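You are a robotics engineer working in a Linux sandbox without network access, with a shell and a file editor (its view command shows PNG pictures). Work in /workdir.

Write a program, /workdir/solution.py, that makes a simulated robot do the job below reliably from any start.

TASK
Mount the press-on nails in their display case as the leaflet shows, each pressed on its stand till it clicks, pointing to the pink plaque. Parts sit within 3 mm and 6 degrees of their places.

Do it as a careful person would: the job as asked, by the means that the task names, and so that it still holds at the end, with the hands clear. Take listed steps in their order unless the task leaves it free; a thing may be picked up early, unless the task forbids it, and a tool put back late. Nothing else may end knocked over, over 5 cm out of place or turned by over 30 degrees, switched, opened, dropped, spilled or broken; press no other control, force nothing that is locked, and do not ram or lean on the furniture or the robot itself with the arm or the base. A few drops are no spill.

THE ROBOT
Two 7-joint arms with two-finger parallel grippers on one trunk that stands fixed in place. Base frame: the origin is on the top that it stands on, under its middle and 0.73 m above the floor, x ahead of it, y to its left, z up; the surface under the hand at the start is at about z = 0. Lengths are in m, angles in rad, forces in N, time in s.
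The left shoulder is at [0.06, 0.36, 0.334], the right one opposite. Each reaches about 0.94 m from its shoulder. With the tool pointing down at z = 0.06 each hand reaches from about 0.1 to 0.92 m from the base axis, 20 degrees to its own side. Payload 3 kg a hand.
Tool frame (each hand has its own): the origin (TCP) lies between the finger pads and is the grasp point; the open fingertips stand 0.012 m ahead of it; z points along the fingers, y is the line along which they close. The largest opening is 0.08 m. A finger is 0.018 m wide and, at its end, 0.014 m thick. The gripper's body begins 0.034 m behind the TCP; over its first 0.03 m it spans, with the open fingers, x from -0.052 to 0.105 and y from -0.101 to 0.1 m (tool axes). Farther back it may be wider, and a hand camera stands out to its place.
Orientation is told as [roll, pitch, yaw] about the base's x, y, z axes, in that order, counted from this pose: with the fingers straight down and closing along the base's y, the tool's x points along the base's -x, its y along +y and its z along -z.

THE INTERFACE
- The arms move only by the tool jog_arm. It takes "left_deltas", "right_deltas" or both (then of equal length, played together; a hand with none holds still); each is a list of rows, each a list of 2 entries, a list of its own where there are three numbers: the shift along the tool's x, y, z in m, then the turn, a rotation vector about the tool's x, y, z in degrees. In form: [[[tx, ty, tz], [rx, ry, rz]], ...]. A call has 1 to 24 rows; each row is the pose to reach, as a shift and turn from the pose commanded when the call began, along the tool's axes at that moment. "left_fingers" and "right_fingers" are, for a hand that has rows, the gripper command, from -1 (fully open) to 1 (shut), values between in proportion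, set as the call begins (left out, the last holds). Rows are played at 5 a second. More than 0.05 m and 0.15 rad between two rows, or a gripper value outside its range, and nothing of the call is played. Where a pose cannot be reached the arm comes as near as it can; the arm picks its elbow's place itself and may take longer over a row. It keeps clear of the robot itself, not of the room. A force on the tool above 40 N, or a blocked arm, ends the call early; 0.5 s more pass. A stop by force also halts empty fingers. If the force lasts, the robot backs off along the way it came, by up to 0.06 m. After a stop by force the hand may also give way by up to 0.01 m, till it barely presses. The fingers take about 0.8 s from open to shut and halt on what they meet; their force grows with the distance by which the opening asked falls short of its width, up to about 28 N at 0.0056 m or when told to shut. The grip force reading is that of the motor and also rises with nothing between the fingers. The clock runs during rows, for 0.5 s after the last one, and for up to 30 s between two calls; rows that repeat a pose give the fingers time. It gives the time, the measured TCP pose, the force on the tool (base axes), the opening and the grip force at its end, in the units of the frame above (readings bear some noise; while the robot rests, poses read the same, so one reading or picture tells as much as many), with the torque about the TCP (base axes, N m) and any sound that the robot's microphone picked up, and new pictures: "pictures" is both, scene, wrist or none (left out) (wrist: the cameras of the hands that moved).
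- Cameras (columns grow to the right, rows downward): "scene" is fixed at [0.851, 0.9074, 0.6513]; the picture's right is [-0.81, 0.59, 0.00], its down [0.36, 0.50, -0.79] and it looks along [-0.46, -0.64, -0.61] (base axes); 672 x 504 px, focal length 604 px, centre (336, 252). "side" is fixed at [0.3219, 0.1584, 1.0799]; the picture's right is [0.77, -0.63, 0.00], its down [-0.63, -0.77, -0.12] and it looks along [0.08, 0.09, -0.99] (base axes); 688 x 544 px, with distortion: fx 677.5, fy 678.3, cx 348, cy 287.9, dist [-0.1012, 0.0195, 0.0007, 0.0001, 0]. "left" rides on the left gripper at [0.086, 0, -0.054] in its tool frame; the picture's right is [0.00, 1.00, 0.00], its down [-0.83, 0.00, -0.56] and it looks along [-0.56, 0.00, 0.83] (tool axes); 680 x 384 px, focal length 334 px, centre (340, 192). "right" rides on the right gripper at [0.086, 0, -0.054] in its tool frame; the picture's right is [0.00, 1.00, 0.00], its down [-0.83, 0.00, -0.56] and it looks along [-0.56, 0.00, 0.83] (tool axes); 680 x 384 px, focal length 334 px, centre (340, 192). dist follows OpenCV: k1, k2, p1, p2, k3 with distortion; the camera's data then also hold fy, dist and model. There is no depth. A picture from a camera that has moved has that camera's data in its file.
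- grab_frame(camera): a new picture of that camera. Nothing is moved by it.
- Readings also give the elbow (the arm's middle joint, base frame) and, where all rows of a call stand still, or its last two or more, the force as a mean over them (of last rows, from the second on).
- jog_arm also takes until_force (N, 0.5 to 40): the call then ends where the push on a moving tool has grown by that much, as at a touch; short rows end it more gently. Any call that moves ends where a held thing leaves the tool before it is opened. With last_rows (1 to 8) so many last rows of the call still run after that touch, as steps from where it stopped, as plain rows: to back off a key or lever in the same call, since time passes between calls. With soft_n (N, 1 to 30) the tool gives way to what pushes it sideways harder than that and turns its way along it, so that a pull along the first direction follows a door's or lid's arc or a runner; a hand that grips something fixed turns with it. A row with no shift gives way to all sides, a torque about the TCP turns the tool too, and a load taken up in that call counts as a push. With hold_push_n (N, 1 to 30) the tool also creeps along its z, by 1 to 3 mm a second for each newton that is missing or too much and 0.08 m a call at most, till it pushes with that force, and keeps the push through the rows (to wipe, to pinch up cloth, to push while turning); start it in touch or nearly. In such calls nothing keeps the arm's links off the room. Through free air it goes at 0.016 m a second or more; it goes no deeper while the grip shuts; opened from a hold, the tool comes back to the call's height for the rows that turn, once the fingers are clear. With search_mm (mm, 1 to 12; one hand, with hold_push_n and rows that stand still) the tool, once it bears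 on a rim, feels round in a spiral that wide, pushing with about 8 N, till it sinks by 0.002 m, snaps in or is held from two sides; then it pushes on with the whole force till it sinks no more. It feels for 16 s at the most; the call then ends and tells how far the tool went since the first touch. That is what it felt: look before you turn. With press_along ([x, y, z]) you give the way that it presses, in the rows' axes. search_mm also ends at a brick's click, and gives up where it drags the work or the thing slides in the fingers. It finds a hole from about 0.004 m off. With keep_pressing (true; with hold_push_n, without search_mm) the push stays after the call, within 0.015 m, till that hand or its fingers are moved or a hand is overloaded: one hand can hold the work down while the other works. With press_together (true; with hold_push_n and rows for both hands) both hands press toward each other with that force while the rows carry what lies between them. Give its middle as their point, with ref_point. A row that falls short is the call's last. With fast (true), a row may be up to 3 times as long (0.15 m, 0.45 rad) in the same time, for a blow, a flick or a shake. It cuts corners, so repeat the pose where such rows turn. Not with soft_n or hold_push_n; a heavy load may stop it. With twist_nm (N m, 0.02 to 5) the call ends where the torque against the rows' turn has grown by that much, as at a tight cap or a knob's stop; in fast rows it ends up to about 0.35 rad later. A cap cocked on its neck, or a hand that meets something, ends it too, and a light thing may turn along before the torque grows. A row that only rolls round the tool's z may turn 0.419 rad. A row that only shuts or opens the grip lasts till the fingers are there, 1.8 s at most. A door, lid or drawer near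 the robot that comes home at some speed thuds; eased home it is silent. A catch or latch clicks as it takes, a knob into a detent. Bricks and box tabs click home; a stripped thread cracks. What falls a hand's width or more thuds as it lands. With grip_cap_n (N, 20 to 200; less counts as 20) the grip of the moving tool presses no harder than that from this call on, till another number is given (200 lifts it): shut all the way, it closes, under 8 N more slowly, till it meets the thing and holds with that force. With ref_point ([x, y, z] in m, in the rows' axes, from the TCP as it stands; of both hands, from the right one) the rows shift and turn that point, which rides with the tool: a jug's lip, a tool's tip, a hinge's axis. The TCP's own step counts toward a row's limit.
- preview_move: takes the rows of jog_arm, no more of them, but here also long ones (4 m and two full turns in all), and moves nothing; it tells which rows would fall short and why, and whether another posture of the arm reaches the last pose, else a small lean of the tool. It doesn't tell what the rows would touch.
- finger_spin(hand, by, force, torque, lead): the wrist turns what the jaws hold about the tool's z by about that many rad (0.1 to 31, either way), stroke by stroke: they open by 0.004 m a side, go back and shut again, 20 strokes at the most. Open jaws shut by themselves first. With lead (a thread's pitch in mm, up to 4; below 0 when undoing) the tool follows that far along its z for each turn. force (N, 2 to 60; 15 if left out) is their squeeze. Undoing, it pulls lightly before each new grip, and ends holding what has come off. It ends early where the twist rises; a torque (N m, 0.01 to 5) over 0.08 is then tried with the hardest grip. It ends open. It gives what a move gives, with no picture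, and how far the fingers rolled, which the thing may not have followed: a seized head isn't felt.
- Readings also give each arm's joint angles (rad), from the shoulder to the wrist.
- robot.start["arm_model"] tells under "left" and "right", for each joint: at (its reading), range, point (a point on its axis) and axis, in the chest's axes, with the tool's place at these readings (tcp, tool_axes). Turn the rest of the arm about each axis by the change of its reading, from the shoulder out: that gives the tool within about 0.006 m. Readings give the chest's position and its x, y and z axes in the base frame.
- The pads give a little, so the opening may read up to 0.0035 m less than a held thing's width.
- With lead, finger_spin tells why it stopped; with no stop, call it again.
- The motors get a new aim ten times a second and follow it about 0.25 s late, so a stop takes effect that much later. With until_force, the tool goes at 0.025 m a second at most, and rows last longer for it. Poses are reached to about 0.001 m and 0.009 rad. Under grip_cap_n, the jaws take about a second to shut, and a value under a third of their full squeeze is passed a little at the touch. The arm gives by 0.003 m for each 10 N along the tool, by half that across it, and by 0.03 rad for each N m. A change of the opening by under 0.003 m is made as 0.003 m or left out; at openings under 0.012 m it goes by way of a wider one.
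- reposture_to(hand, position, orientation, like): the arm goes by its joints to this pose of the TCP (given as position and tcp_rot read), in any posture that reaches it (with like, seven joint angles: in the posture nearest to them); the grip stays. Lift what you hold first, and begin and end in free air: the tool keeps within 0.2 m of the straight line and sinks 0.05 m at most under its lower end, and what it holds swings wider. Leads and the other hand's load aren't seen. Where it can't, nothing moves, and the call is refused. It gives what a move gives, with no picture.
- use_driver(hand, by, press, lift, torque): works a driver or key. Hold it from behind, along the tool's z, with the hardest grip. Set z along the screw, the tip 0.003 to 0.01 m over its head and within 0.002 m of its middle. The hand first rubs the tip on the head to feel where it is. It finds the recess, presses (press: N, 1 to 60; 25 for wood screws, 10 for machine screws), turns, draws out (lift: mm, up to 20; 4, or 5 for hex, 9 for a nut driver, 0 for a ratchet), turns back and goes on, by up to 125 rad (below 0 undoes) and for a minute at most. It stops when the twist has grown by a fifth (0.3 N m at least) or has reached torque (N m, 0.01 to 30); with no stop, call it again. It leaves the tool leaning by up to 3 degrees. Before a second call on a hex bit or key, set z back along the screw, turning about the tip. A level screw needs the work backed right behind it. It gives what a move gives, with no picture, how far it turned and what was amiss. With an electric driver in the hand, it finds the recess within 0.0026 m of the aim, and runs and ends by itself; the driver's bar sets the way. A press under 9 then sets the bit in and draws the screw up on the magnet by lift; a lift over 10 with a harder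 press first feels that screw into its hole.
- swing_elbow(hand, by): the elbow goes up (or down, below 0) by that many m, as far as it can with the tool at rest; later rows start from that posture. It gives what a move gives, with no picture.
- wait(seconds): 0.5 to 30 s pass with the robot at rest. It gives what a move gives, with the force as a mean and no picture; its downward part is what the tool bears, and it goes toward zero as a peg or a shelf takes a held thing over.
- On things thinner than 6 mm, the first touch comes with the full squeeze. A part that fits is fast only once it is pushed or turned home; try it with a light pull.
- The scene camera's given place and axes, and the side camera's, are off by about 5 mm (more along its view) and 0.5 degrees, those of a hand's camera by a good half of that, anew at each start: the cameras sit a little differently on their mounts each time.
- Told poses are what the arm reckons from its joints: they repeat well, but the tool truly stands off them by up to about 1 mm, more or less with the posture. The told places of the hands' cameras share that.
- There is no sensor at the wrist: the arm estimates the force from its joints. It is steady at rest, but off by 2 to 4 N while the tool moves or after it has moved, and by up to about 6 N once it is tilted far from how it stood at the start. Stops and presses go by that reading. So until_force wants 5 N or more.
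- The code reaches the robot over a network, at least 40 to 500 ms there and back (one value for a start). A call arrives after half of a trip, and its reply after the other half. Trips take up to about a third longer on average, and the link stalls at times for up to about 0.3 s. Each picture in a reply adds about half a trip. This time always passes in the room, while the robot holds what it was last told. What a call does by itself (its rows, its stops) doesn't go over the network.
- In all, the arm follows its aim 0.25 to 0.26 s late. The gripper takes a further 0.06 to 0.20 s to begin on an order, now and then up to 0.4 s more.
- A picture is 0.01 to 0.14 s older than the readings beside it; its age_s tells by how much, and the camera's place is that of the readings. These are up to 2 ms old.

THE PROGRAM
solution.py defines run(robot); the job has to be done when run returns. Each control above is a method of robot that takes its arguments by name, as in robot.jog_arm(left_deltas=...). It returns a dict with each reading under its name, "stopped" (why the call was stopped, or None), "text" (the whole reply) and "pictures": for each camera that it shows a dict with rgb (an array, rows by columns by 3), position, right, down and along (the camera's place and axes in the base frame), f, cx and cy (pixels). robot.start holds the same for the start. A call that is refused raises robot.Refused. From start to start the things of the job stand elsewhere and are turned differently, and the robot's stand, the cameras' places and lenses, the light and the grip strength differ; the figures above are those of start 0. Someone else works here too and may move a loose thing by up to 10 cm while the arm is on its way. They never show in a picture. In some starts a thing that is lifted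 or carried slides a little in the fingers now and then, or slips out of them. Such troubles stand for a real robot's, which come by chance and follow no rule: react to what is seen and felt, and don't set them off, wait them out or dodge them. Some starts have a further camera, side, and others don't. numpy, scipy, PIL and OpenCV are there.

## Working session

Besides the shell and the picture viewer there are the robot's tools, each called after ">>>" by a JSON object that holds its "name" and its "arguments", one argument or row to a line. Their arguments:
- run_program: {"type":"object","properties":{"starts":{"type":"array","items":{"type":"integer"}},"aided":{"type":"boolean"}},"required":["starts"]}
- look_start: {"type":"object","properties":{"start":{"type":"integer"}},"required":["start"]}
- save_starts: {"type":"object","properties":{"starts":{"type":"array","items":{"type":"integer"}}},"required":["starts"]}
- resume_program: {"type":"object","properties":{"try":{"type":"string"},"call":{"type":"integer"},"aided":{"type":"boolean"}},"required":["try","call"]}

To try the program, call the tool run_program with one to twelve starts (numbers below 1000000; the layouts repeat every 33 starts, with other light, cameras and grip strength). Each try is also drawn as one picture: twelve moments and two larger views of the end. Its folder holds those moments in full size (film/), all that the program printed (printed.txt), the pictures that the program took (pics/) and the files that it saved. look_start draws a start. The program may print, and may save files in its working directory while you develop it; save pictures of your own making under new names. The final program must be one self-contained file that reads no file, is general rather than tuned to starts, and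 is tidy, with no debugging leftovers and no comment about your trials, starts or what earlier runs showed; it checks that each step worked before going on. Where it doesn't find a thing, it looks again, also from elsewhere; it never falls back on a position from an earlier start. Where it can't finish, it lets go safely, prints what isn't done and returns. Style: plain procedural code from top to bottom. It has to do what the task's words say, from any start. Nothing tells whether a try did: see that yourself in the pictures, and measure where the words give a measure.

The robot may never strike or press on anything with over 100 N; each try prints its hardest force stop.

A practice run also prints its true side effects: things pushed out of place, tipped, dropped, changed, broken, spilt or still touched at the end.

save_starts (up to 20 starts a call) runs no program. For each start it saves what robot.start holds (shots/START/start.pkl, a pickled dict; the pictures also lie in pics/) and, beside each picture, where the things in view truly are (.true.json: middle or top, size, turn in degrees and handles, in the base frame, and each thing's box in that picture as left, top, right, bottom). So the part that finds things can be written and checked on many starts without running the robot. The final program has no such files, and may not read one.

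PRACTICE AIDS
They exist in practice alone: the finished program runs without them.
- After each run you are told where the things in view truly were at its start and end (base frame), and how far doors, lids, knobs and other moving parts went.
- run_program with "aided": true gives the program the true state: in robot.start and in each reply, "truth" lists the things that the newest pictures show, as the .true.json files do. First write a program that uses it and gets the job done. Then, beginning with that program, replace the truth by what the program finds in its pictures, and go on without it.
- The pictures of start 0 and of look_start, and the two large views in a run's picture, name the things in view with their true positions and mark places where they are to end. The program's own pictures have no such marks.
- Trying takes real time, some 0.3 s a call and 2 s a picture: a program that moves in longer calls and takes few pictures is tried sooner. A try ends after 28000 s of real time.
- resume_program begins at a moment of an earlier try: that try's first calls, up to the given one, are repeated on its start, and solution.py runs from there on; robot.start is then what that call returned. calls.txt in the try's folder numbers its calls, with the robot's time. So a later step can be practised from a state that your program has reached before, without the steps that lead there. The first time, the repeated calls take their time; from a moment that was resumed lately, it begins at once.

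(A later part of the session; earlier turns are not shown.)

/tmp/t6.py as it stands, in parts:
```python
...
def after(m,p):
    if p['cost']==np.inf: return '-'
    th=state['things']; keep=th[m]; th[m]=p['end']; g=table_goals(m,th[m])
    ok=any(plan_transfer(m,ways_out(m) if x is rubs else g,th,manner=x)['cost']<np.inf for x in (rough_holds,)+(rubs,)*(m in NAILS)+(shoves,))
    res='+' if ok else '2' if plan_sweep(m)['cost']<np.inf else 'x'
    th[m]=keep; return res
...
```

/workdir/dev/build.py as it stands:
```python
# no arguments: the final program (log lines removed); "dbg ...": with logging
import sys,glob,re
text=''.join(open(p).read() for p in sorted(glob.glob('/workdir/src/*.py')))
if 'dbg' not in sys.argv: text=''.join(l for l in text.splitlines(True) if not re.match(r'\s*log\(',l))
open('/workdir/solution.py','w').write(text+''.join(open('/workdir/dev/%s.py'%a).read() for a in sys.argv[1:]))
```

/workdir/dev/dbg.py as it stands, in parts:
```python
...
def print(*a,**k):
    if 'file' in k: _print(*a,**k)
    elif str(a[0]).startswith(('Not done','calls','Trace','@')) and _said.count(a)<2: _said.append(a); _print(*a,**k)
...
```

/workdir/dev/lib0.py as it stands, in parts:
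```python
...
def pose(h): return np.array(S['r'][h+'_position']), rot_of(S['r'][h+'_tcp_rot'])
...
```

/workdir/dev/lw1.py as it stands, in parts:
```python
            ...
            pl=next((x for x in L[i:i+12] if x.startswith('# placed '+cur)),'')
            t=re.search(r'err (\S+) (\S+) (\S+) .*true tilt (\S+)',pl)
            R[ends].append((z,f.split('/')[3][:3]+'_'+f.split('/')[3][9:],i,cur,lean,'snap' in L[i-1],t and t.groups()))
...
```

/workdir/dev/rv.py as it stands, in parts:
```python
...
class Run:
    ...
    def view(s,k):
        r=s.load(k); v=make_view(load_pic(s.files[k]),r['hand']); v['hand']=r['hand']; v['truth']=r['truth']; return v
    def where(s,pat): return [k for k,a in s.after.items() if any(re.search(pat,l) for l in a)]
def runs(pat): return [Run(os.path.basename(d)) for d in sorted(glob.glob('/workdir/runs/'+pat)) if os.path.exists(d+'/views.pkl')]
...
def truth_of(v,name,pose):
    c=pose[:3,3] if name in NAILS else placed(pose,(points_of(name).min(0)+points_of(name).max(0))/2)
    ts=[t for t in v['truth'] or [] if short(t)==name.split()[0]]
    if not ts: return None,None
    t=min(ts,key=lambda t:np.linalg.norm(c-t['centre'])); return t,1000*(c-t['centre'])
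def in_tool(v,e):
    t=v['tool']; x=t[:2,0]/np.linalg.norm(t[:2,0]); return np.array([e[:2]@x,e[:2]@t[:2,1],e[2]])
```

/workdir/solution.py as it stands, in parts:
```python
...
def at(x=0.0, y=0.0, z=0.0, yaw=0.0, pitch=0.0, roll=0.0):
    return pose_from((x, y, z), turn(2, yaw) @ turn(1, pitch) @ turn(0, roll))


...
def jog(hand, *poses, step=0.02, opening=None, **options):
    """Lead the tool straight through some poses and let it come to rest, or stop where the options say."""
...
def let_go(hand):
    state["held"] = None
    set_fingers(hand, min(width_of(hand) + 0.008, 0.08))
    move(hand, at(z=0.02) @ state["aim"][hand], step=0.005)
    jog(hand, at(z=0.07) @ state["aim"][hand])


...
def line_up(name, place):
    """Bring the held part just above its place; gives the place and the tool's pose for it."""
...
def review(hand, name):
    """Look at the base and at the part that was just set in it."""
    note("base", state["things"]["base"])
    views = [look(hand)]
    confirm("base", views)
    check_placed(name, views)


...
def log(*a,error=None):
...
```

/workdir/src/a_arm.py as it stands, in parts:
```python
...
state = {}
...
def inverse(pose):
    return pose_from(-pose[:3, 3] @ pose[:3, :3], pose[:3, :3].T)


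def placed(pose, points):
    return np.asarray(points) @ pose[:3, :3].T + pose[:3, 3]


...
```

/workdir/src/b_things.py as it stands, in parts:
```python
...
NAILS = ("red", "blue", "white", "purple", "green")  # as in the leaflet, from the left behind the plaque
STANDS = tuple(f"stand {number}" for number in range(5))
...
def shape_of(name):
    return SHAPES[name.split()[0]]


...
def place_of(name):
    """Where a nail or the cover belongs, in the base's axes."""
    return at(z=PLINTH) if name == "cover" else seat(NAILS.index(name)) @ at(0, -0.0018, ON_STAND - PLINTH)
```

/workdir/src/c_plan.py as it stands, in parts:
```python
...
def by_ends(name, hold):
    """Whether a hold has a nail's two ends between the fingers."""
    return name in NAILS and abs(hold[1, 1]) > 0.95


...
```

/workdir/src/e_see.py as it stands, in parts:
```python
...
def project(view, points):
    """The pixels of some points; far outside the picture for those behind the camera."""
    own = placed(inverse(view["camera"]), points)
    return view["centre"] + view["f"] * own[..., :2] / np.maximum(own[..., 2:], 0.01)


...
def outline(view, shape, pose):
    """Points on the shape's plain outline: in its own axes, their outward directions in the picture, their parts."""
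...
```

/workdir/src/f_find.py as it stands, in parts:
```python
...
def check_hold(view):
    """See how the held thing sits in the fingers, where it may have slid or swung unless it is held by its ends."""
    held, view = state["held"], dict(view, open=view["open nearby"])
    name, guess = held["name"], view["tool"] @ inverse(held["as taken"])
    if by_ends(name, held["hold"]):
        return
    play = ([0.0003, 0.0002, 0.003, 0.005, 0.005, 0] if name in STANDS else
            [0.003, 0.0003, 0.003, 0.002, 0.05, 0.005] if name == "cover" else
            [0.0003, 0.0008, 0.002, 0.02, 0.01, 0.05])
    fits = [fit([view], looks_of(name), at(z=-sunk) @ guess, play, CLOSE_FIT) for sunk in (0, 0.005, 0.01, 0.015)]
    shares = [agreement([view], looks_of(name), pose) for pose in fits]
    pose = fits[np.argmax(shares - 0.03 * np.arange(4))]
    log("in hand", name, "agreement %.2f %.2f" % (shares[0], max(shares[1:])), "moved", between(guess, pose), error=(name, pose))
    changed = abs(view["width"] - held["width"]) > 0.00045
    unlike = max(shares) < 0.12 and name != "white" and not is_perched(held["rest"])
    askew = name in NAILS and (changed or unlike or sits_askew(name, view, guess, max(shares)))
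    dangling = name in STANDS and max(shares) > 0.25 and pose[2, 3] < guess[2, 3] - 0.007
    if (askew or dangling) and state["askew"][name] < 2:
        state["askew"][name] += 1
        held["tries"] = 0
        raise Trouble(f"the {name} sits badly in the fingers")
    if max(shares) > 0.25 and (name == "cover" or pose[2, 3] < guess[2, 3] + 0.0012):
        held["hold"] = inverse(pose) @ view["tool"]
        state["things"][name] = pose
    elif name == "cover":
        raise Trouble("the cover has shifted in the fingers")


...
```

View /tmp/v.png

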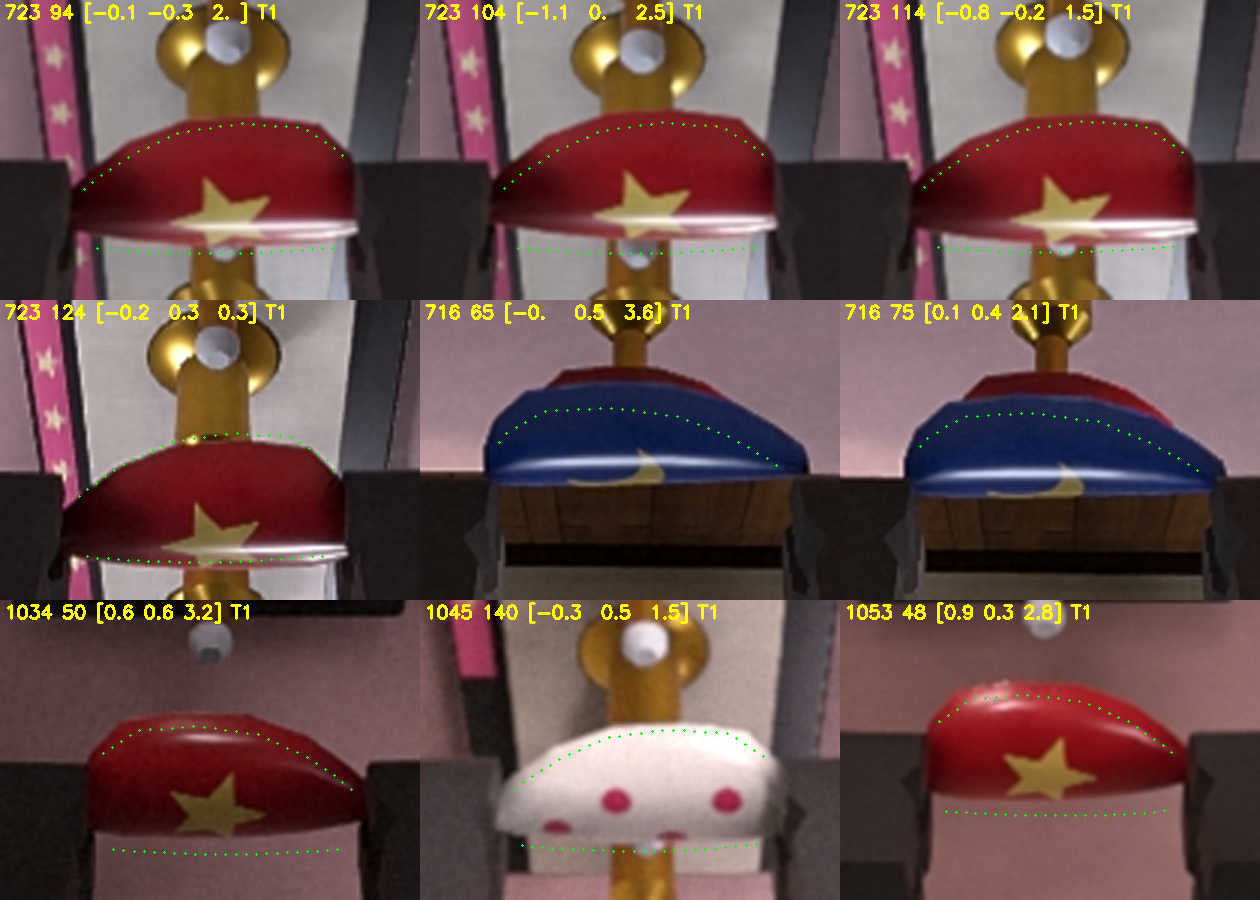

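```bash
cd /workdir; cat > /tmp/e6.py <<'EOF'
import sys
sys.path.insert(0,'/workdir/dev'); from ed import *
sub(F,'''    """See how the held thing sits in the fingers, where it may have slid or swung unless it is held by its ends."""''','''    """See how the held thing sits in the fingers: it may have slid, or swung unless it is held by its ends."""''')
sub(F,'''    if by_ends(name, held["hold"]):
        return
    play = ([0.0003, 0.0002, 0.003, 0.005, 0.005, 0] if name in STANDS else
''','''    steady = name in STANDS or by_ends(name, held["hold"])
    play = ([0.0003, 0.0002, 0.003, 0.005, 0.005, 0] if steady else
''')
sub(F,'''    askew = name in NAILS and (changed''','''    askew = name in NAILS and not steady and (changed''')
EOF
python3 /tmp/e6.py; python3 dev/build.py dbg; cd dev; cat > en2.py <<'EOF'
from rv import *
res=[]
for r in runs(sys.argv[1]):
    for k,rec in enumerate(r.recs):
        h=rec['held']
        if not h or not by_ends(h['name'],h['hold']) or not any('confirm base' in l for l in r.after.get(k,[])) or rec['truth'] is None: continue
        v=r.view(k); h=state['held']
        if v['tool'][2,3]>.1: continue
        state['askew']=collections.Counter()
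        t,e0=truth_of(v,h['name'],v['tool']@inverse(h['hold']))
        if t is None: continue
        check_hold(v); t,e1=truth_of(v,h['name'],v['tool']@inverse(h['hold']))
        res.append(np.r_[in_tool(v,e0),in_tool(v,e1)])
        if abs(e1[2])>1.5 or abs(e0[2])>2: print(r.d[-4:],k,h['name'],res[-1].round(1),'T%.0f'%t['tilt'])
res=np.array(res); print(len(res),res.mean(0).round(2),res.std(0).round(2))
EOF
(timeout 550 python3 en2.py '067_*' > /tmp/a.txt 2>&1 & timeout 550 python3 en2.py '06[68]_*' > /tmp/b.txt 2>&1; wait); tail -20 /tmp/a.txt; tail -25 /tmp/b.txt
```

```text
1034 49 red [0.6 0.6 3.2 0.7 0.6 1.2] T1
1034 78 blue [0.2 0.1 2.4 0.2 0.1 1.1] T1
1034 80 blue [ 0.6 -0.1  2.2  0.6 -0.1  0.9] T1
1045 141 white [-0.1 -0.2  3.3 -0.1 -0.2  3.3] T0
1055 47 red [5.2 0.4 1.6 5.2 0.4 1.6] T0
50 [-0.07  0.08  0.47 -0.06  0.07  0.52] [1.12 0.42 0.9  1.12 0.42 0.68]
1033 112 red [1.1 0.5 3.2 1.2 0.5 1.4] T1
1038 113 white [ 0.5 -0.1  2.   0.5 -0.2  1.7] T1
1038 115 white [-0.2 -0.5  2.4 -0.2 -0.5  2. ] T1
1038 152 purple [-1.  -0.3  2.4 -0.9 -0.3  1. ] T1
1038 154 purple [ 0.1 -0.4  2.1  0.1 -0.4  0.7] T1
1053 47 red [0.9 0.3 2.8 1.  0.4 0.5] T1
1053 49 red [0.6 0.1 2.6 0.6 0.2 0.5] T0
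1055 69 blue [0.5 0.7 2.7 0.5 0.7 0.7] T1
1055 71 blue [0.7 0.8 2.5 0.7 0.8 0.5] T1
t716 64 blue [-0.   0.5  3.6 -0.   0.5  0.5] T1
t716 66 blue [0.6 0.3 2.7 0.6 0.3 0.4] T1
t716 74 blue [ 0.1  0.4  2.1  0.1  0.4 -0.3] T1
t723 93 red [-0.1 -0.3  2.  -0.1 -0.3  0.8] T1
t723 103 red [-1.1  0.   2.5 -1.1  0.   0.6] T1
t723 105 red [-1.1 -0.6  2.  -1.  -0.6  0.1] T1
77 [-0.35  0.07  0.58 -0.34  0.07  0.45] [0.74 0.45 1.08 0.74 0.45 0.57]
```

```bash
cd /workdir; cat > dev/exp_cover2.py <<'EOF'


# ---- development only: the program itself leaves the cover askew on the base once, to practise the recovery
_install=install; _once=[]
def install(name,place):
    if name!='cover' or _once: return _install(name,place)
    hand=state['held']['hand']; place,tool=line_up(name,place); _once.append(1)
    rng=np.random.default_rng(int(1e6*sum(state['robot'].start['pictures']['scene']['position']))%99991)
    d=state['things']['base'][:3,:3]@(rng.uniform(-.009,.009),rng.uniform(-.006,.006),rng.uniform(0,.02))
    log('MISSET',(1000*d).round()); jog(hand,at(*d)@state['aim'][hand],step=.004)
    state['placed'][name]=place; let_go(hand); review(hand,name)
EOF
python3 dev/build.py dbg exp_cover2; python3 -c "import ast;ast.parse(open('solution.py').read())"
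```

```text
(no output)
```

>>> {"name": "run_program", "arguments": {
  "starts": [724,725,726,727,728,729,730,731,732,733,734,735],
  "aided": true
}}

```text
start 724: the program ran to its end; ended at 1588 s after 696 calls; force stops 0; side effects: none; picture: runs/069_start724/film.png
truly, at the start (base frame, m): nail display base middle [0.269, -0.315, 0.011], turned -127.0 degrees; nail stand middle [0.207, -0.168, 0.023], turned -12.0 degrees; nail stand middle [0.12, -0.089, 0.023], turned -46.0 degrees; nail stand middle [0.131, -0.201, 0.023], turned -78.0 degrees; nail stand middle [0.196, -0.254, 0.023], turned 153.0 degrees; nail stand middle [0.334, -0.122, 0.023], turned -155.0 degrees; clear cover middle [0.444, -0.108, 0.034], turned 145.0 degrees; red nail tip middle [0.503, -0.427, 0.03], turned -70.0 degrees; blue nail tip middle [0.439, -0.516, 0.03], turned -70.0 degrees; white nail tip middle [0.416, -0.44, 0.03], turned 110.0 degrees; purple nail tip middle [0.521, -0.468, 0.03], turned 110.0 degrees; green nail tip middle [0.426, -0.478, 0.031], turned -70.0 degrees; nail drying block middle [0.475, -0.461, 0.016], turned -70.0 degrees; leaflet middle [0.573, 0.124, 0.133], turned -50.0 degrees
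truly, at the end (base frame, m): nail display base middle [0.296, -0.287, 0.011], turned -103.0 degrees; nail stand middle [0.313, -0.214, 0.037], turned -69.0 degrees; nail stand middle [0.296, -0.288, 0.037], turned 90.0 degrees; nail stand middle [0.287, -0.325, 0.037], turned -128.0 degrees; nail stand middle [0.278, -0.362, 0.037], turned 158.0 degrees; nail stand middle [0.304, -0.251, 0.037], turned -129.0 degrees; clear cover middle [0.296, -0.288, 0.048], turned -103.0 degrees; red nail tip middle [0.311, -0.213, 0.058], turned -104.0 degrees; blue nail tip middle [0.303, -0.25, 0.058], turned -103.0 degrees; white nail tip middle [0.294, -0.288, 0.058], turned -101.0 degrees; purple nail tip middle [0.285, -0.324, 0.058], turned -104.0 degrees; green nail tip middle [0.277, -0.362, 0.058], turned -104.0 degrees; nail drying block middle [0.475, -0.461, 0.016], turned -70.0 degrees
calls 696 pics 176 real 1706 cpu 183

start 725: the program ran to its end; ended at 1023 s after 539 calls; force stops 0; side effects: none; picture: runs/069_start725/film.png
truly, at the start (base frame, m): nail display base middle [0.349, 0.226, 0.011], turned 41.0 degrees; nail stand middle [0.489, 0.343, 0.023], turned -16.0 degrees; nail stand middle [0.247, 0.304, 0.023], turned -47.0 degrees; nail stand middle [0.379, 0.403, 0.023], turned 137.0 degrees; nail stand middle [0.353, 0.335, 0.023], turned -42.0 degrees; nail stand middle [0.456, 0.218, 0.023], turned -38.0 degrees; clear cover middle [0.482, 0.078, 0.034], turned 27.0 degrees; red nail tip middle [0.269, -0.055, 0.03], turned -148.0 degrees; blue nail tip middle [0.17, -0.011, 0.03], turned -148.0 degrees; white nail tip middle [0.239, 0.028, 0.03], turned 32.0 degrees; purple nail tip middle [0.234, -0.081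, 0.03], turned 32.0 degrees; green nail tip middle [0.204, 0.01, 0.031], turned -148.0 degrees; leaflet middle [0.635, -0.033, 0.133], turned -136.0 degrees
truly, at the end (base frame, m): nail display base middle [0.349, 0.226, 0.011], turned 41.0 degrees; nail stand middle [0.378, 0.252, 0.037], turned -173.0 degrees; nail stand middle [0.321, 0.202, 0.037], turned 54.0 degrees; nail stand middle [0.35, 0.226, 0.037], turned 147.0 degrees; nail stand middle [0.292, 0.177, 0.037], turned 74.0 degrees; nail stand middle [0.406, 0.277, 0.037], turned 170.0 degrees; clear cover middle [0.356, 0.232, 0.055], turned 39.0 degrees; red nail tip middle [0.293, 0.176, 0.058], turned 41.0 degrees; blue nail tip middle [0.322, 0.201, 0.058], turned 40.0 degrees; white nail tip middle [0.351, 0.225, 0.058], turned 40.0 degrees; purple nail tip middle [0.379, 0.251, 0.058], turned 42.0 degrees; green nail tip middle [0.408, 0.275, 0.058], turned 38.0 degrees; nail drying block middle [0.231, -0.034, 0.016], turned -148.0 degrees; leaflet middle [0.65, -0.047, 0.133], turned -139.0 degrees
calls 539 pics 116 real 1100 cpu 81

start 726: the program ran to its end; ended at 1232 s after 704 calls; force stops 0; side effects: none; picture: runs/069_start726/film.png
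truly, at the start (base frame, m): nail display base middle [0.269, 0.308, 0.011], turned -54.0 degrees; nail stand middle [0.462, 0.322, 0.023], turned -122.0 degrees; nail stand middle [0.359, 0.427, 0.023], turned 34.0 degrees; nail stand middle [0.542, 0.377, 0.023], turned -155.0 degrees; nail stand middle [0.61, 0.488, 0.023], turned 155.0 degrees; nail stand middle [0.391, 0.106, 0.023], turned -98.0 degrees; clear cover middle [0.47, 0.231, 0.034], turned -138.0 degrees; red nail tip middle [0.136, 0.153, 0.03], turned -137.0 degrees; blue nail tip middle [0.029, 0.176, 0.03], turned -137.0 degrees; white nail tip middle [0.09, 0.229, 0.03], turned 43.0 degrees; purple nail tip middle [0.107, 0.12, 0.03], turned 43.0 degrees; green nail tip middle [0.059, 0.204, 0.031], turned -137.0 degrees; leaflet middle [0.703, 0.091, 0.133], turned -146.0 degrees
truly, at the end (base frame, m): nail display base middle [0.297, 0.281, 0.011], turned -78.0 degrees; nail stand middle [0.289, 0.318, 0.037], turned 9.0 degrees; nail stand middle [0.281, 0.355, 0.037], turned -62.0 degrees; nail stand middle [0.305, 0.244, 0.037], turned 140.0 degrees; nail stand middle [0.313, 0.206, 0.037], turned 121.0 degrees; nail stand middle [0.297, 0.281, 0.037], turned -72.0 degrees; clear cover middle [0.296, 0.287, 0.055], turned 103.0 degrees; red nail tip middle [0.28, 0.355, 0.058], turned -78.0 degrees; blue nail tip middle [0.288, 0.318, 0.058], turned -78.0 degrees; white nail tip middle [0.295, 0.281, 0.058], turned -78.0 degrees; purple nail tip middle [0.303, 0.243, 0.058], turned -78.0 degrees; green nail tip middle [0.311, 0.206, 0.058], turned -79.0 degrees; nail drying block middle [0.123, 0.138, 0.016], turned -161.0 degrees
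calls 704 pics 151 real 1438 cpu 113

start 727: the program ran to its end; ended at 1758 s after 842 calls; force stops 1, the hardest at 40 N; side effects: none; picture: runs/069_start727/film.png
truly, at the start (base frame, m): nail display base middle [0.343, 0.293, 0.011], turned -135.0 degrees; nail stand middle [0.569, 0.359, 0.023], turned 43.0 degrees; nail stand middle [0.592, 0.489, 0.023], turned -49.0 degrees; nail stand middle [0.454, 0.512, 0.023], turned -73.0 degrees; nail stand middle [0.436, 0.111, 0.023], turned -7.0 degrees; nail stand middle [0.32, 0.375, 0.023], turned 130.0 degrees; clear cover middle [0.403, 0.217, 0.034], turned 45.0 degrees; red nail tip middle [0.302, 0.08, 0.03], turned -124.0 degrees; blue nail tip middle [0.192, 0.08, 0.03], turned -124.0 degrees; white nail tip middle [0.241, 0.144, 0.03], turned 56.0 degrees; purple nail tip middle [0.28, 0.042, 0.03], turned 56.0 degrees; green nail tip middle [0.215, 0.113, 0.031], turned -124.0 degrees; leaflet middle [0.594, -0.018, 0.133], turned -136.0 degrees; nail drying block middle [0.258, 0.084, 0.016], turned -124.0 degrees
truly, at the end (base frame, m): nail display base middle [0.343, 0.293, 0.011], turned -135.0 degrees; nail stand middle [0.37, 0.32, 0.037], turned -146.0 degrees; nail stand middle [0.317, 0.265, 0.038], turned 166.0 degrees; nail stand middle [0.344, 0.293, 0.037], turned 90.0 degrees; nail stand middle [0.397, 0.348, 0.037], turned -177.0 degrees; nail stand middle [0.291, 0.238, 0.038], turned -10.0 degrees; clear cover middle [0.344, 0.281, 0.054], turned -133.0 degrees; red nail tip middle [0.396, 0.349, 0.058], turned -135.0 degrees; blue nail tip middle [0.369, 0.321, 0.058], turned -134.0 degrees; white nail tip middle [0.343, 0.293, 0.058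], turned -134.0 degrees; purple nail tip middle [0.317, 0.265, 0.059], turned -134.0 degrees; green nail tip middle [0.291, 0.238, 0.059], turned -133.0 degrees; nail polish bottle middle [0.265, -0.4, 0.037], turned -149.0 degrees; nail polish bottle middle [0.209, -0.506, 0.037], turned -128.0 degrees; nail drying block middle [0.258, 0.084, 0.016], turned -124.0 degrees
Not done: stand in hole 5, green nail, cover
calls 842 pics 250 real 1850 cpu 182

start 728: the program ran to its end; ended at 751 s after 421 calls; force stops 0; side effects: none; picture: runs/069_start728/film.png
truly, at the start (base frame, m): nail display base middle [0.22, -0.239, 0.011], turned 171.0 degrees; nail stand middle [0.025, -0.202, 0.023], turned -105.0 degrees; nail stand middle [0.246, -0.047, 0.023], turned -117.0 degrees; nail stand middle [0.323, -0.148, 0.023], turned 166.0 degrees; nail stand middle [0.097, -0.132, 0.023], turned -11.0 degrees; nail stand middle [0.218, 0.028, 0.023], turned -59.0 degrees; clear cover middle [0.387, -0.061, 0.034], turned -64.0 degrees; red nail tip middle [0.393, -0.338, 0.03], turned -45.0 degrees; blue nail tip middle [0.373, -0.446, 0.03], turned -45.0 degrees; white nail tip middle [0.319, -0.387, 0.03], turned 135.0 degrees; purple nail tip middle [0.426, -0.367, 0.03], turned 135.0 degrees; green nail tip middle [0.345, -0.418, 0.031], turned -45.0 degrees; leaflet middle [0.566, 0.097, 0.133], turned -50.0 degrees; nail drying block middle [0.381, -0.381, 0.016], turned -45.0 degrees
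truly, at the end (base frame, m): nail display base middle [0.248, -0.211, 0.011], turned 159.0 degrees; nail stand middle [0.177, -0.184, 0.037], turned -66.0 degrees; nail stand middle [0.283, -0.224, 0.037], turned 56.0 degrees; nail stand middle [0.319, -0.239, 0.037], turned 175.0 degrees; nail stand middle [0.247, -0.211, 0.037], turned -106.0 degrees; nail stand middle [0.212, -0.197, 0.037], turned -112.0 degrees; clear cover middle [0.235, -0.206, 0.051], turned -21.0 degrees; red nail tip middle [0.319, -0.238, 0.058], turned 159.0 degrees; blue nail tip middle [0.284, -0.223, 0.058], turned 160.0 degrees; white nail tip middle [0.248, -0.209, 0.058], turned 160.0 degrees; purple nail tip middle [0.213, -0.196, 0.058], turned 160.0 degrees; green nail tip middle [0.178, -0.183, 0.058], turned 159.0 degrees; nail drying block middle [0.41, -0.352, 0.016], turned -69.0 degrees
calls 421 pics 92 real 877 cpu 71

start 729: the program ran to its end; ended at 1580 s after 686 calls; force stops 0; side effects: none; picture: runs/069_start729/film.png
truly, at the start (base frame, m): nail display base middle [0.263, 0.443, 0.011], turned 43.0 degrees; nail stand middle [0.625, 0.204, 0.023], turned 169.0 degrees; nail stand middle [0.48, 0.279, 0.023], turned 24.0 degrees; nail stand middle [0.586, 0.389, 0.023], turned -71.0 degrees; nail stand middle [0.537, 0.266, 0.023], turned -172.0 degrees; nail stand middle [0.42, -0.014, 0.023], turned 147.0 degrees; clear cover middle [0.265, 0.145, 0.034], turned 146.0 degrees; red nail tip middle [0.265, -0.063, 0.03], turned -151.0 degrees; blue nail tip middle [0.167, -0.014, 0.03], turned -151.0 degrees; white nail tip middle [0.239, 0.021, 0.03], turned 29.0 degrees; purple nail tip middle [0.228, -0.087, 0.03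], turned 29.0 degrees; green nail tip middle [0.202, 0.005, 0.031], turned -151.0 degrees; leaflet middle [0.649, 0.005, 0.133], turned -136.0 degrees
truly, at the end (base frame, m): nail display base middle [0.295, 0.444, 0.011], turned 63.0 degrees; nail stand middle [0.312, 0.477, 0.037], turned 51.0 degrees; nail stand middle [0.261, 0.376, 0.037], turned 163.0 degrees; nail stand middle [0.295, 0.444, 0.037], turned -84.0 degrees; nail stand middle [0.278, 0.41, 0.037], turned 131.0 degrees; nail stand middle [0.33, 0.512, 0.037], turned 16.0 degrees; clear cover middle [0.3, 0.441, 0.051], turned -117.0 degrees; red nail tip middle [0.262, 0.375, 0.058], turned 63.0 degrees; blue nail tip middle [0.28, 0.409, 0.058], turned 63.0 degrees; white nail tip middle [0.296, 0.443, 0.058], turned 63.0 degrees; purple nail tip middle [0.313, 0.477, 0.058], turned 62.0 degrees; green nail tip middle [0.332, 0.511, 0.058], turned 63.0 degrees; nail polish bottle middle [0.23, -0.506, 0.037], turned -149.0 degrees; nail polish bottle middle [0.173, -0.612, 0.037], turned -128.0 degrees
calls 686 pics 145 real 1790 cpu 152

start 730: the program ran to its end; ended at 966 s after 525 calls; force stops 0; side effects: none; picture: runs/069_start730/film.png
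truly, at the start (base frame, m): nail display base middle [0.256, 0.371, 0.011], turned -159.0 degrees; nail stand middle [0.59, 0.503, 0.023], turned 64.0 degrees; nail stand middle [0.448, 0.463, 0.023], turned 168.0 degrees; nail stand middle [0.397, 0.274, 0.023], turned -176.0 degrees; nail stand middle [0.374, 0.538, 0.023], turned 99.0 degrees; nail stand middle [0.466, 0.353, 0.023], turned -157.0 degrees; clear cover middle [0.538, 0.247, 0.034], turned 25.0 degrees; red nail tip middle [0.141, 0.185, 0.03], turned -103.0 degrees; blue nail tip middle [0.04, 0.145, 0.03], turned -103.0 degrees; white nail tip middle [0.061, 0.222, 0.03], turned 77.0 degrees; purple nail tip middle [0.135, 0.141, 0.03], turned 77.0 degrees; green nail tip middle [0.049, 0.184, 0.031], turned -103.0 degrees; leaflet middle [0.696, 0.098, 0.133], turned -139.0 degrees
truly, at the end (base frame, m): nail display base middle [0.281, 0.345, 0.011], turned -139.0 degrees; nail stand middle [0.223, 0.296, 0.037], turned -160.0 degrees; nail stand middle [0.338, 0.395, 0.037], turned -137.0 degrees; nail stand middle [0.309, 0.371, 0.037], turned -89.0 degrees; nail stand middle [0.251, 0.32, 0.037], turned -129.0 degrees; nail stand middle [0.281, 0.345, 0.037], turned -56.0 degrees; clear cover middle [0.276, 0.341, 0.052], turned 41.0 degrees; red nail tip middle [0.337, 0.397, 0.058], turned -140.0 degrees; blue nail tip middle [0.308, 0.372, 0.058], turned -138.0 degrees; white nail tip middle [0.28, 0.346, 0.058], turned -138.0 degrees; purple nail tip middle [0.25, 0.322, 0.058], turned -140.0 degrees; green nail tip middle [0.222, 0.297, 0.058], turned -139.0 degrees; nail polish bottle middle [0.265, -0.4, 0.037], turned -149.0 degrees; nail drying block middle [0.129, 0.142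, 0.016], turned -127.0 degrees; nail polish bottle middle [0.209, -0.506, 0.037], turned -128.0 degrees
calls 525 pics 111 real 1203 cpu 146

start 731: the program ran to its end; ended at 3441 s after 1773 calls; force stops 0; side effects: none; picture: runs/069_start731/film.png
truly, at the start (base frame, m): nail display base middle [0.29, 0.327, 0.011], turned 79.0 degrees; nail stand middle [0.479, 0.4, 0.023], turned -66.0 degrees; nail stand middle [0.556, 0.316, 0.023], turned -55.0 degrees; nail stand middle [0.51, 0.464, 0.023], turned -155.0 degrees; nail stand middle [0.63, 0.248, 0.023], turned 124.0 degrees; nail stand middle [0.626, 0.382, 0.023], turned -57.0 degrees; clear cover middle [0.47, 0.208, 0.034], turned 179.0 degrees; red nail tip middle [0.195, 0.055, 0.03], turned -155.0 degrees; blue nail tip middle [0.101, 0.11, 0.03], turned -155.0 degrees; white nail tip middle [0.175, 0.141, 0.03], turned 25.0 degrees; purple nail tip middle [0.157, 0.033, 0.03], turned 25.0 degrees; green nail tip middle [0.137, 0.127, 0.031], turned -155.0 degrees; leaflet middle [0.655, -0.022, 0.133], turned -125.0 degrees
truly, at the end (base frame, m): nail display base middle [0.316, 0.299, 0.011], turned 56.0 degrees; nail stand middle [0.274, 0.236, 0.037], turned -144.0 degrees; nail stand middle [0.295, 0.268, 0.037], turned 66.0 degrees; nail stand middle [0.316, 0.3, 0.037], turned 134.0 degrees; nail stand middle [0.359, 0.362, 0.037], turned 165.0 degrees; nail stand middle [0.338, 0.331, 0.037], turned 14.0 degrees; clear cover middle [0.322, 0.295, 0.051], turned -124.0 degrees; red nail tip middle [0.275, 0.235, 0.058], turned 56.0 degrees; blue nail tip middle [0.296, 0.267, 0.058], turned 56.0 degrees; white nail tip middle [0.317, 0.299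, 0.058], turned 55.0 degrees; purple nail tip middle [0.339, 0.33, 0.058], turned 56.0 degrees; green nail tip middle [0.36, 0.361, 0.058], turned 54.0 degrees; nail drying block middle [0.2, 0.082, 0.016], turned -142.0 degrees
Not done: cover
calls 1773 pics 655 real 3948 cpu 950

start 732: the program ran to its end; ended at 3708 s after 1978 calls; force stops 0; side effects: none; picture: runs/069_start732/film.png
truly, at the start (base frame, m): nail display base middle [0.305, 0.26, 0.011], turned 169.0 degrees; nail stand middle [0.61, 0.282, 0.023], turned 106.0 degrees; nail stand middle [0.541, 0.522, 0.023], turned 57.0 degrees; nail stand middle [0.511, 0.25, 0.023], turned -122.0 degrees; nail stand middle [0.55, 0.413, 0.023], turned 163.0 degrees; nail stand middle [0.468, 0.329, 0.023], turned -163.0 degrees; clear cover middle [0.442, 0.072, 0.034], turned 72.0 degrees; red nail tip middle [0.197, 0.075, 0.03], turned -152.0 degrees; blue nail tip middle [0.101, 0.126, 0.03], turned -152.0 degrees; white nail tip middle [0.173, 0.16, 0.03], turned 28.0 degrees; purple nail tip middle [0.16, 0.051, 0.03], turned 28.0 degrees; green nail tip middle [0.136, 0.144, 0.031], turned -152.0 degrees; leaflet middle [0.676, -0.018, 0.133], turned -130.0 degrees
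truly, at the end (base frame, m): nail display base middle [0.364, 0.286, 0.011], turned 170.0 degrees; nail stand middle [0.326, 0.293, 0.037], turned 83.0 degrees; nail stand middle [0.289, 0.299, 0.037], turned -23.0 degrees; nail stand middle [0.364, 0.287, 0.037], turned -161.0 degrees; nail stand middle [0.402, 0.281, 0.037], turned 47.0 degrees; nail stand middle [0.439, 0.275, 0.038], turned -85.0 degrees; clear cover middle [0.362, 0.297, 0.054], turned -7.0 degrees; red nail tip middle [0.44, 0.279, 0.058], turned 170.0 degrees; blue nail tip middle [0.402, 0.284, 0.058], turned 169.0 degrees; white nail tip middle [0.365, 0.288, 0.058], turned 171.0 degrees; purple nail tip middle [0.327, 0.295, 0.058], turned 171.0 degrees; green nail tip middle [0.289, 0.301, 0.058], turned 171.0 degrees; nail polish bottle middle [0.265, -0.47, 0.037], turned -149.0 degrees; nail drying block middle [0.188, 0.127, 0.016], turned -128.0 degrees; nail polish bottle middle [0.209, -0.576, 0.037], turned -128.0 degrees
Not done: stand in hole 1, red nail, blue nail, cover
calls 1978 pics 780 real 4206 cpu 1026

start 733: the program ran to its end; ended at 2462 s after 1305 calls; force stops 0; side effects: none; picture: runs/069_start733/film.png
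truly, at the start (base frame, m): nail display base middle [0.325, 0.171, 0.011], turned -135.0 degrees; nail stand middle [0.449, 0.081, 0.023], turned 114.0 degrees; nail stand middle [0.273, 0.378, 0.023], turned 35.0 degrees; nail stand middle [0.311, 0.024, 0.023], turned 9.0 degrees; nail stand middle [0.248, 0.221, 0.023], turned 1.0 degrees; nail stand middle [0.238, 0.325, 0.023], turned -152.0 degrees; clear cover middle [0.486, 0.208, 0.034], turned -137.0 degrees; red nail tip middle [0.223, -0.046, 0.03], turned -124.0 degrees; blue nail tip middle [0.114, -0.047, 0.03], turned -124.0 degrees; white nail tip middle [0.162, 0.017, 0.03], turned 56.0 degrees; purple nail tip middle [0.201, -0.085, 0.03], turned 56.0 degrees; green nail tip middle [0.136, -0.014, 0.031], turned -124.0 degrees; leaflet middle [0.627, -0.02, 0.133], turned -134.0 degrees; nail polish bottle middle [0.909, 0.124, 0.037], turned -131.0 degrees
truly, at the end (base frame, m): nail display base middle [0.325, 0.171, 0.011], turned -135.0 degrees; nail stand middle [0.325, 0.171, 0.037], turned 24.0 degrees; nail stand middle [0.272, 0.117, 0.037], turned -39.0 degrees; nail stand middle [0.353, 0.198, 0.037], turned -50.0 degrees; nail stand middle [0.379, 0.225, 0.037], turned -44.0 degrees; nail stand middle [0.299, 0.144, 0.037], turned 134.0 degrees; clear cover middle [0.325, 0.171, 0.048], turned 45.0 degrees; red nail tip middle [0.378, 0.226, 0.058], turned -135.0 degrees; blue nail tip middle [0.351, 0.199, 0.058], turned -135.0 degrees; white nail tip middle [0.324, 0.172, 0.058], turned -134.0 degrees; purple nail tip middle [0.297, 0.145, 0.058], turned -135.0 degrees; green nail tip middle [0.271, 0.118, 0.058], turned -134.0 degrees; nail drying block middle [0.179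, -0.043, 0.016], turned -124.0 degrees; leaflet middle [0.627, -0.02, 0.133], turned -134.0 degrees; nail polish bottle middle [0.194, -0.541, 0.037], turned -149.0 degrees
calls 1305 pics 490 real 2846 cpu 648

start 734: the program ran to its end; ended at 2165 s after 1104 calls; force stops 0; side effects: none; picture: runs/069_start734/film.png
truly, at the start (base frame, m): nail display base middle [0.36, -0.245, 0.011], turned 134.0 degrees; nail stand middle [0.182, -0.271, 0.023], turned -33.0 degrees; nail stand middle [0.114, -0.247, 0.023], turned 135.0 degrees; nail stand middle [0.34, -0.408, 0.023], turned -157.0 degrees; nail stand middle [0.274, -0.302, 0.023], turned 112.0 degrees; nail stand middle [0.438, -0.08, 0.023], turned -60.0 degrees; clear cover middle [0.427, -0.158, 0.034], turned -44.0 degrees; red nail tip middle [0.565, -0.339, 0.03], turned -36.0 degrees; blue nail tip middle [0.563, -0.449, 0.03], turned -36.0 degrees; white nail tip middle [0.5, -0.399, 0.03], turned 144.0 degrees; purple nail tip middle [0.603, -0.362, 0.03], turned 144.0 degrees; green nail tip middle [0.531, -0.425, 0.031], turned -36.0 degrees; leaflet middle [0.588, 0.096, 0.133], turned -42.0 degrees; nail drying block middle [0.561, -0.383, 0.016], turned -36.0 degrees
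truly, at the end (base frame, m): nail display base middle [0.36, -0.245, 0.011], turned 134.0 degrees; nail stand middle [0.334, -0.218, 0.037], turned 86.0 degrees; nail stand middle [0.307, -0.191, 0.037], turned 150.0 degrees; nail stand middle [0.361, -0.245, 0.037], turned -53.0 degrees; nail stand middle [0.414, -0.299, 0.037], turned -70.0 degrees; nail stand middle [0.387, -0.273, 0.037], turned 75.0 degrees; clear cover middle [0.363, -0.236, 0.054], turned 137.0 degrees; red nail tip middle [0.416, -0.298, 0.058], turned 135.0 degrees; blue nail tip middle [0.388, -0.271, 0.058], turned 135.0 degrees; white nail tip middle [0.362, -0.244, 0.058], turned 135.0 degrees; purple nail tip middle [0.335, -0.217, 0.058], turned 135.0 degrees; green nail tip middle [0.308, -0.19, 0.058], turned 135.0 degrees; nail polish bottle middle [0.371, 0.414, 0.037], turned -41.0 degrees; nail polish bottle middle [0.265, 0.47, 0.037], turned -37.0 degrees; skin lotion bottle middle [0.208, 0.576, 0.07], turned -59.0 degrees; leaflet middle [0.588, 0.096, 0.133], turned -42.0 degrees
Not done: stand in hole 3, white nail, cover
calls 1104 pics 408 real 2564 cpu 585

start 735: the program ran to its end; ended at 647 s after 378 calls; force stops 0; side effects: none; picture: runs/069_start735/film.png
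truly, at the start (base frame, m): nail display base middle [0.325, -0.249, 0.011], turned -44.0 degrees; nail stand middle [0.233, -0.089, 0.023], turned 157.0 degrees; nail stand middle [0.079, -0.046, 0.023], turned -63.0 degrees; nail stand middle [0.293, -0.423, 0.023], turned -162.0 degrees; nail stand middle [0.384, -0.191, 0.023], turned 81.0 degrees; nail stand middle [0.352, -0.106, 0.023], turned 143.0 degrees; clear cover middle [0.153, -0.266, 0.034], turned -56.0 degrees; red nail tip middle [0.504, -0.326, 0.03], turned -43.0 degrees; blue nail tip middle [0.487, -0.434, 0.03], turned -43.0 degrees; white nail tip middle [0.431, -0.377, 0.03], turned 137.0 degrees; purple nail tip middle [0.538, -0.353, 0.03], turned 137.0 degrees; green nail tip middle [0.458, -0.407, 0.031], turned -43.0 degrees; leaflet middle [0.65, -0.076, 0.133], turned -44.0 degrees; nail drying block middle [0.494, -0.369, 0.016], turned -43.0 degrees; nail polish bottle middle [1.036, -0.301, 0.037], turned -59.0 degrees
truly, at the end (base frame, m): nail display base middle [0.325, -0.249, 0.011], turned -44.0 degrees; nail stand middle [0.329, -0.246, 0.039], turned -160.0 degrees; nail stand middle [0.379, -0.302, 0.037], turned -18.0 degrees; nail stand middle [0.352, -0.276, 0.037], turned 169.0 degrees; nail stand middle [0.27, -0.196, 0.037], turned -11.0 degrees; nail stand middle [0.298, -0.223, 0.037], turned -126.0 degrees; clear cover middle [0.317, -0.241, 0.052], turned -45.0 degrees; red nail tip middle [0.269, -0.198, 0.058], turned -45.0 degrees; blue nail tip middle [0.297, -0.224, 0.058], turned -44.0 degrees; white nail tip middle [0.331, -0.243, 0.059], turned -47.0 degrees; purple nail tip middle [0.351, -0.278, 0.058], turned -45.0 degrees; green nail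 tip middle [0.378, -0.304, 0.058], turned -46.0 degrees; nail drying block middle [0.494, -0.369, 0.016], turned -43.0 degrees; nail polish bottle middle [0.371, 0.414, 0.037], turned -41.0 degrees; nail polish bottle middle [0.265, 0.47, 0.037], turned -37.0 degrees; leaflet middle [0.65, -0.076, 0.133], turned -44.0 degrees
calls 378 pics 82 real 763 cpu 62
```

```bash
cd /workdir; for s in 724 725 726 727 728 729 730 731 732 733 734 735; do echo "== $s"; grep -A400 MISSET runs/069_start$s/log.txt | grep -E "^# (placed cover|TROUBLE|found cover|plan)" | head -7 | sed -E 's/agreement //; s/true tilt/T/; s/ (mm|deg)//g; s/# //' | cut -c1-110; done
```

```text
== 724
placed cover 0.05 [0.1 0.3 0.0 -0.0 -0.0 -0.7] | err -9.2 -5.1 -6.0 yaw -179 tilt 0 T 8
placed cover 0.05 [0.7 1.3 0.0 -0.0 -0.0 1.9] | err -9.4 -4.8 -5.4 yaw -180 tilt 0 T 8
TROUBLE cover the cover isn't in its place
plan cover left cost 0.9 lean -0.00
TROUBLE cover the left hand fell short: stopped in row 5 (left hand): the force on the tool changed by as much
plan cover left cost 1.1 lean -0.00
found cover | err -0.1 -0.0 -0.2 yaw 0 tilt 0 T 0
== 725
placed cover 0.36 [-0.0 0.7 -0.0 -0.0 -0.0 -1.9] | err -5.9 -5.5 -7.2 yaw 2 tilt 0 T 0
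== 726
placed cover 0.47 [1.5 -0.5 0.0 0.0 -0.0 0.9] | err 1.1 -6.2 -7.6 yaw 179 tilt 0 T 0
== 727
placed cover 0.07 [0.1 -3.2 -0.0 0.0 -0.0 0.0] | err -1.5 12.7 -5.8 yaw 178 tilt 0 T 8
placed cover 0.04 [0.2 -2.1 0.0 0.0 -0.0 -1.0] | err -0.8 11.9 -5.6 yaw 178 tilt 0 T 8
TROUBLE cover the cover isn't in its place
TROUBLE cover the green isn't in its place
TROUBLE green nail the stand 4 isn't in its place
TROUBLE stand in hole 5 can't find the stand 4
TROUBLE stand in hole 5 can't find the stand 4
== 728
placed cover 0.42 [0.2 -0.2 0.0 0.0 0.0 -0.8] | err 13.2 -5.5 -3.2 yaw 0 tilt 0 T 2
== 729
placed cover 0.06 [0.6 0.0 0.0 0.0 -0.0 -2.1] | err -5.7 2.4 -3.3 yaw 1 tilt 0 T 8
placed cover 0.13 [-1.9 0.8 -0.0 -0.0 -0.0 -0.3] | err -4.5 3.4 -2.9 yaw 0 tilt 0 T 8
== 730
placed cover 0.19 [-0.0 1.5 0.0 -0.0 -0.0 -0.5] | err 4.0 4.0 -3.9 yaw 180 tilt 0 T 2
== 731
placed cover 0.12 [0.1 -3.6 -0.0 0.0 -0.0 -0.3] | err -7.4 7.2 -6.7 yaw -0 tilt 0 T 8
placed cover 0.07 [-0.7 1.5 0.0 -0.0 -0.0 0.0] | err -7.4 7.6 -6.5 yaw -0 tilt 0 T 8
TROUBLE cover the cover isn't in its place
plan cover right cost 0.9 lean -0.00
TROUBLE cover the right hand fell short: stopped in row 4 (right hand): the force on the tool changed by as mu
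plan cover right cost 1.0 lean -0.00
TROUBLE cover the right hand fell short: stopped in row 5 (right hand): the force on the tool changed by as mu
== 732
placed cover 0.03 [-0.1 -0.3 -0.0 0.0 -0.0 3.8] | err 1.5 -11.2 -5.2 yaw -0 tilt 0 T 8
placed cover 0.02 [-0.0 1.7 0.0 0.0 -0.0 -1.2] | err 2.5 -11.4 -5.4 yaw -0 tilt 0 T 8
TROUBLE cover the cover isn't in its place
plan cover right cost 0.6 lean -0.00
TROUBLE cover the right hand fell short: stopped in row 6 (right hand): the force on the tool changed by as mu
plan cover right cost 0.7 lean -0.00
TROUBLE cover the right hand fell short: stopped in row 5 (right hand): the force on the tool changed by as mu
== 733
placed cover 0.09 [-1.8 -0.5 -0.0 0.0 0.0 -0.2] | err 3.7 -8.0 -5.5 yaw -1 tilt 0 T 8
placed cover 0.09 [1.1 -0.1 0.0 0.0 -0.0 -1.4] | err 4.0 -8.0 -5.5 yaw -1 tilt 0 T 8
TROUBLE cover the cover isn't in its place
TROUBLE cover the base isn't where it was
plan cover right cost 0.6 lean -0.00
TROUBLE cover the right hand fell short: stopped in row 5 (right hand): the force on the tool changed by as mu
plan cover right cost 0.6 lean -0.00
== 734
placed cover 0.03 [0.3 1.0 0.0 -0.0 -0.0 1.9] | err -1.2 -13.0 -5.9 yaw 179 tilt 0 T 8
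placed cover 0.03 [-0.2 0.3 0.0 -0.0 0.0 0.6] | err -1.3 -14.5 -5.6 yaw 179 tilt 0 T 8
TROUBLE cover the cover isn't in its place
plan cover left cost 0.6 lean -0.00
TROUBLE cover the left hand fell short: stopped in row 5 (left hand): the force on the tool changed by as much
plan cover left cost 0.6 lean -0.00
TROUBLE cover the left hand fell short: stopped in row 5 (left hand): the force on the tool changed by as much
== 735
placed cover 0.10 [1.5 0.3 0.1 -0.0 0.0 -0.1] | err 8.7 -9.4 -3.9 yaw 1 tilt 0 T 2
placed cover 0.29 [-1.0 -0.3 0.0 -0.0 0.0 -0.7] | err 8.4 -8.7 -3.8 yaw 1 tilt 0 T 2
```

```bash
cd /workdir/dev; cat > cv3.py <<'EOF'
from rv import *
T=[]
for r in sys.argv[1:]:
    R_=Run(r); k=R_.where('placed cover')[0]; v=R_.view(k); pose=state['things']['base']@place_of('cover')
    im=cv2.imread(R_.files[k]); 
    own=outline(v,shape_of('cover'),pose)[0]
    for p in project(v,placed(pose,own))[::3]: cv2.circle(im,(int(p[0]),int(p[1])),1,(0,255,0),-1)
    t,e=truth_of(v,'cover',pose)
    cv2.putText(im,r+str((-e@pose[:3,:3]).round()),(4,18),0,.6,(0,255,255),2); T.append(im)
cv2.imwrite('/tmp/v.png',np.vstack([np.hstack(T[i:i+2]) for i in range(0,len(T),2)]))
EOF
python3 cv3.py 069_start725 069_start728 069_start729 069_start730 068_start717 068_start720 && echo ok
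```

```text
ok
```

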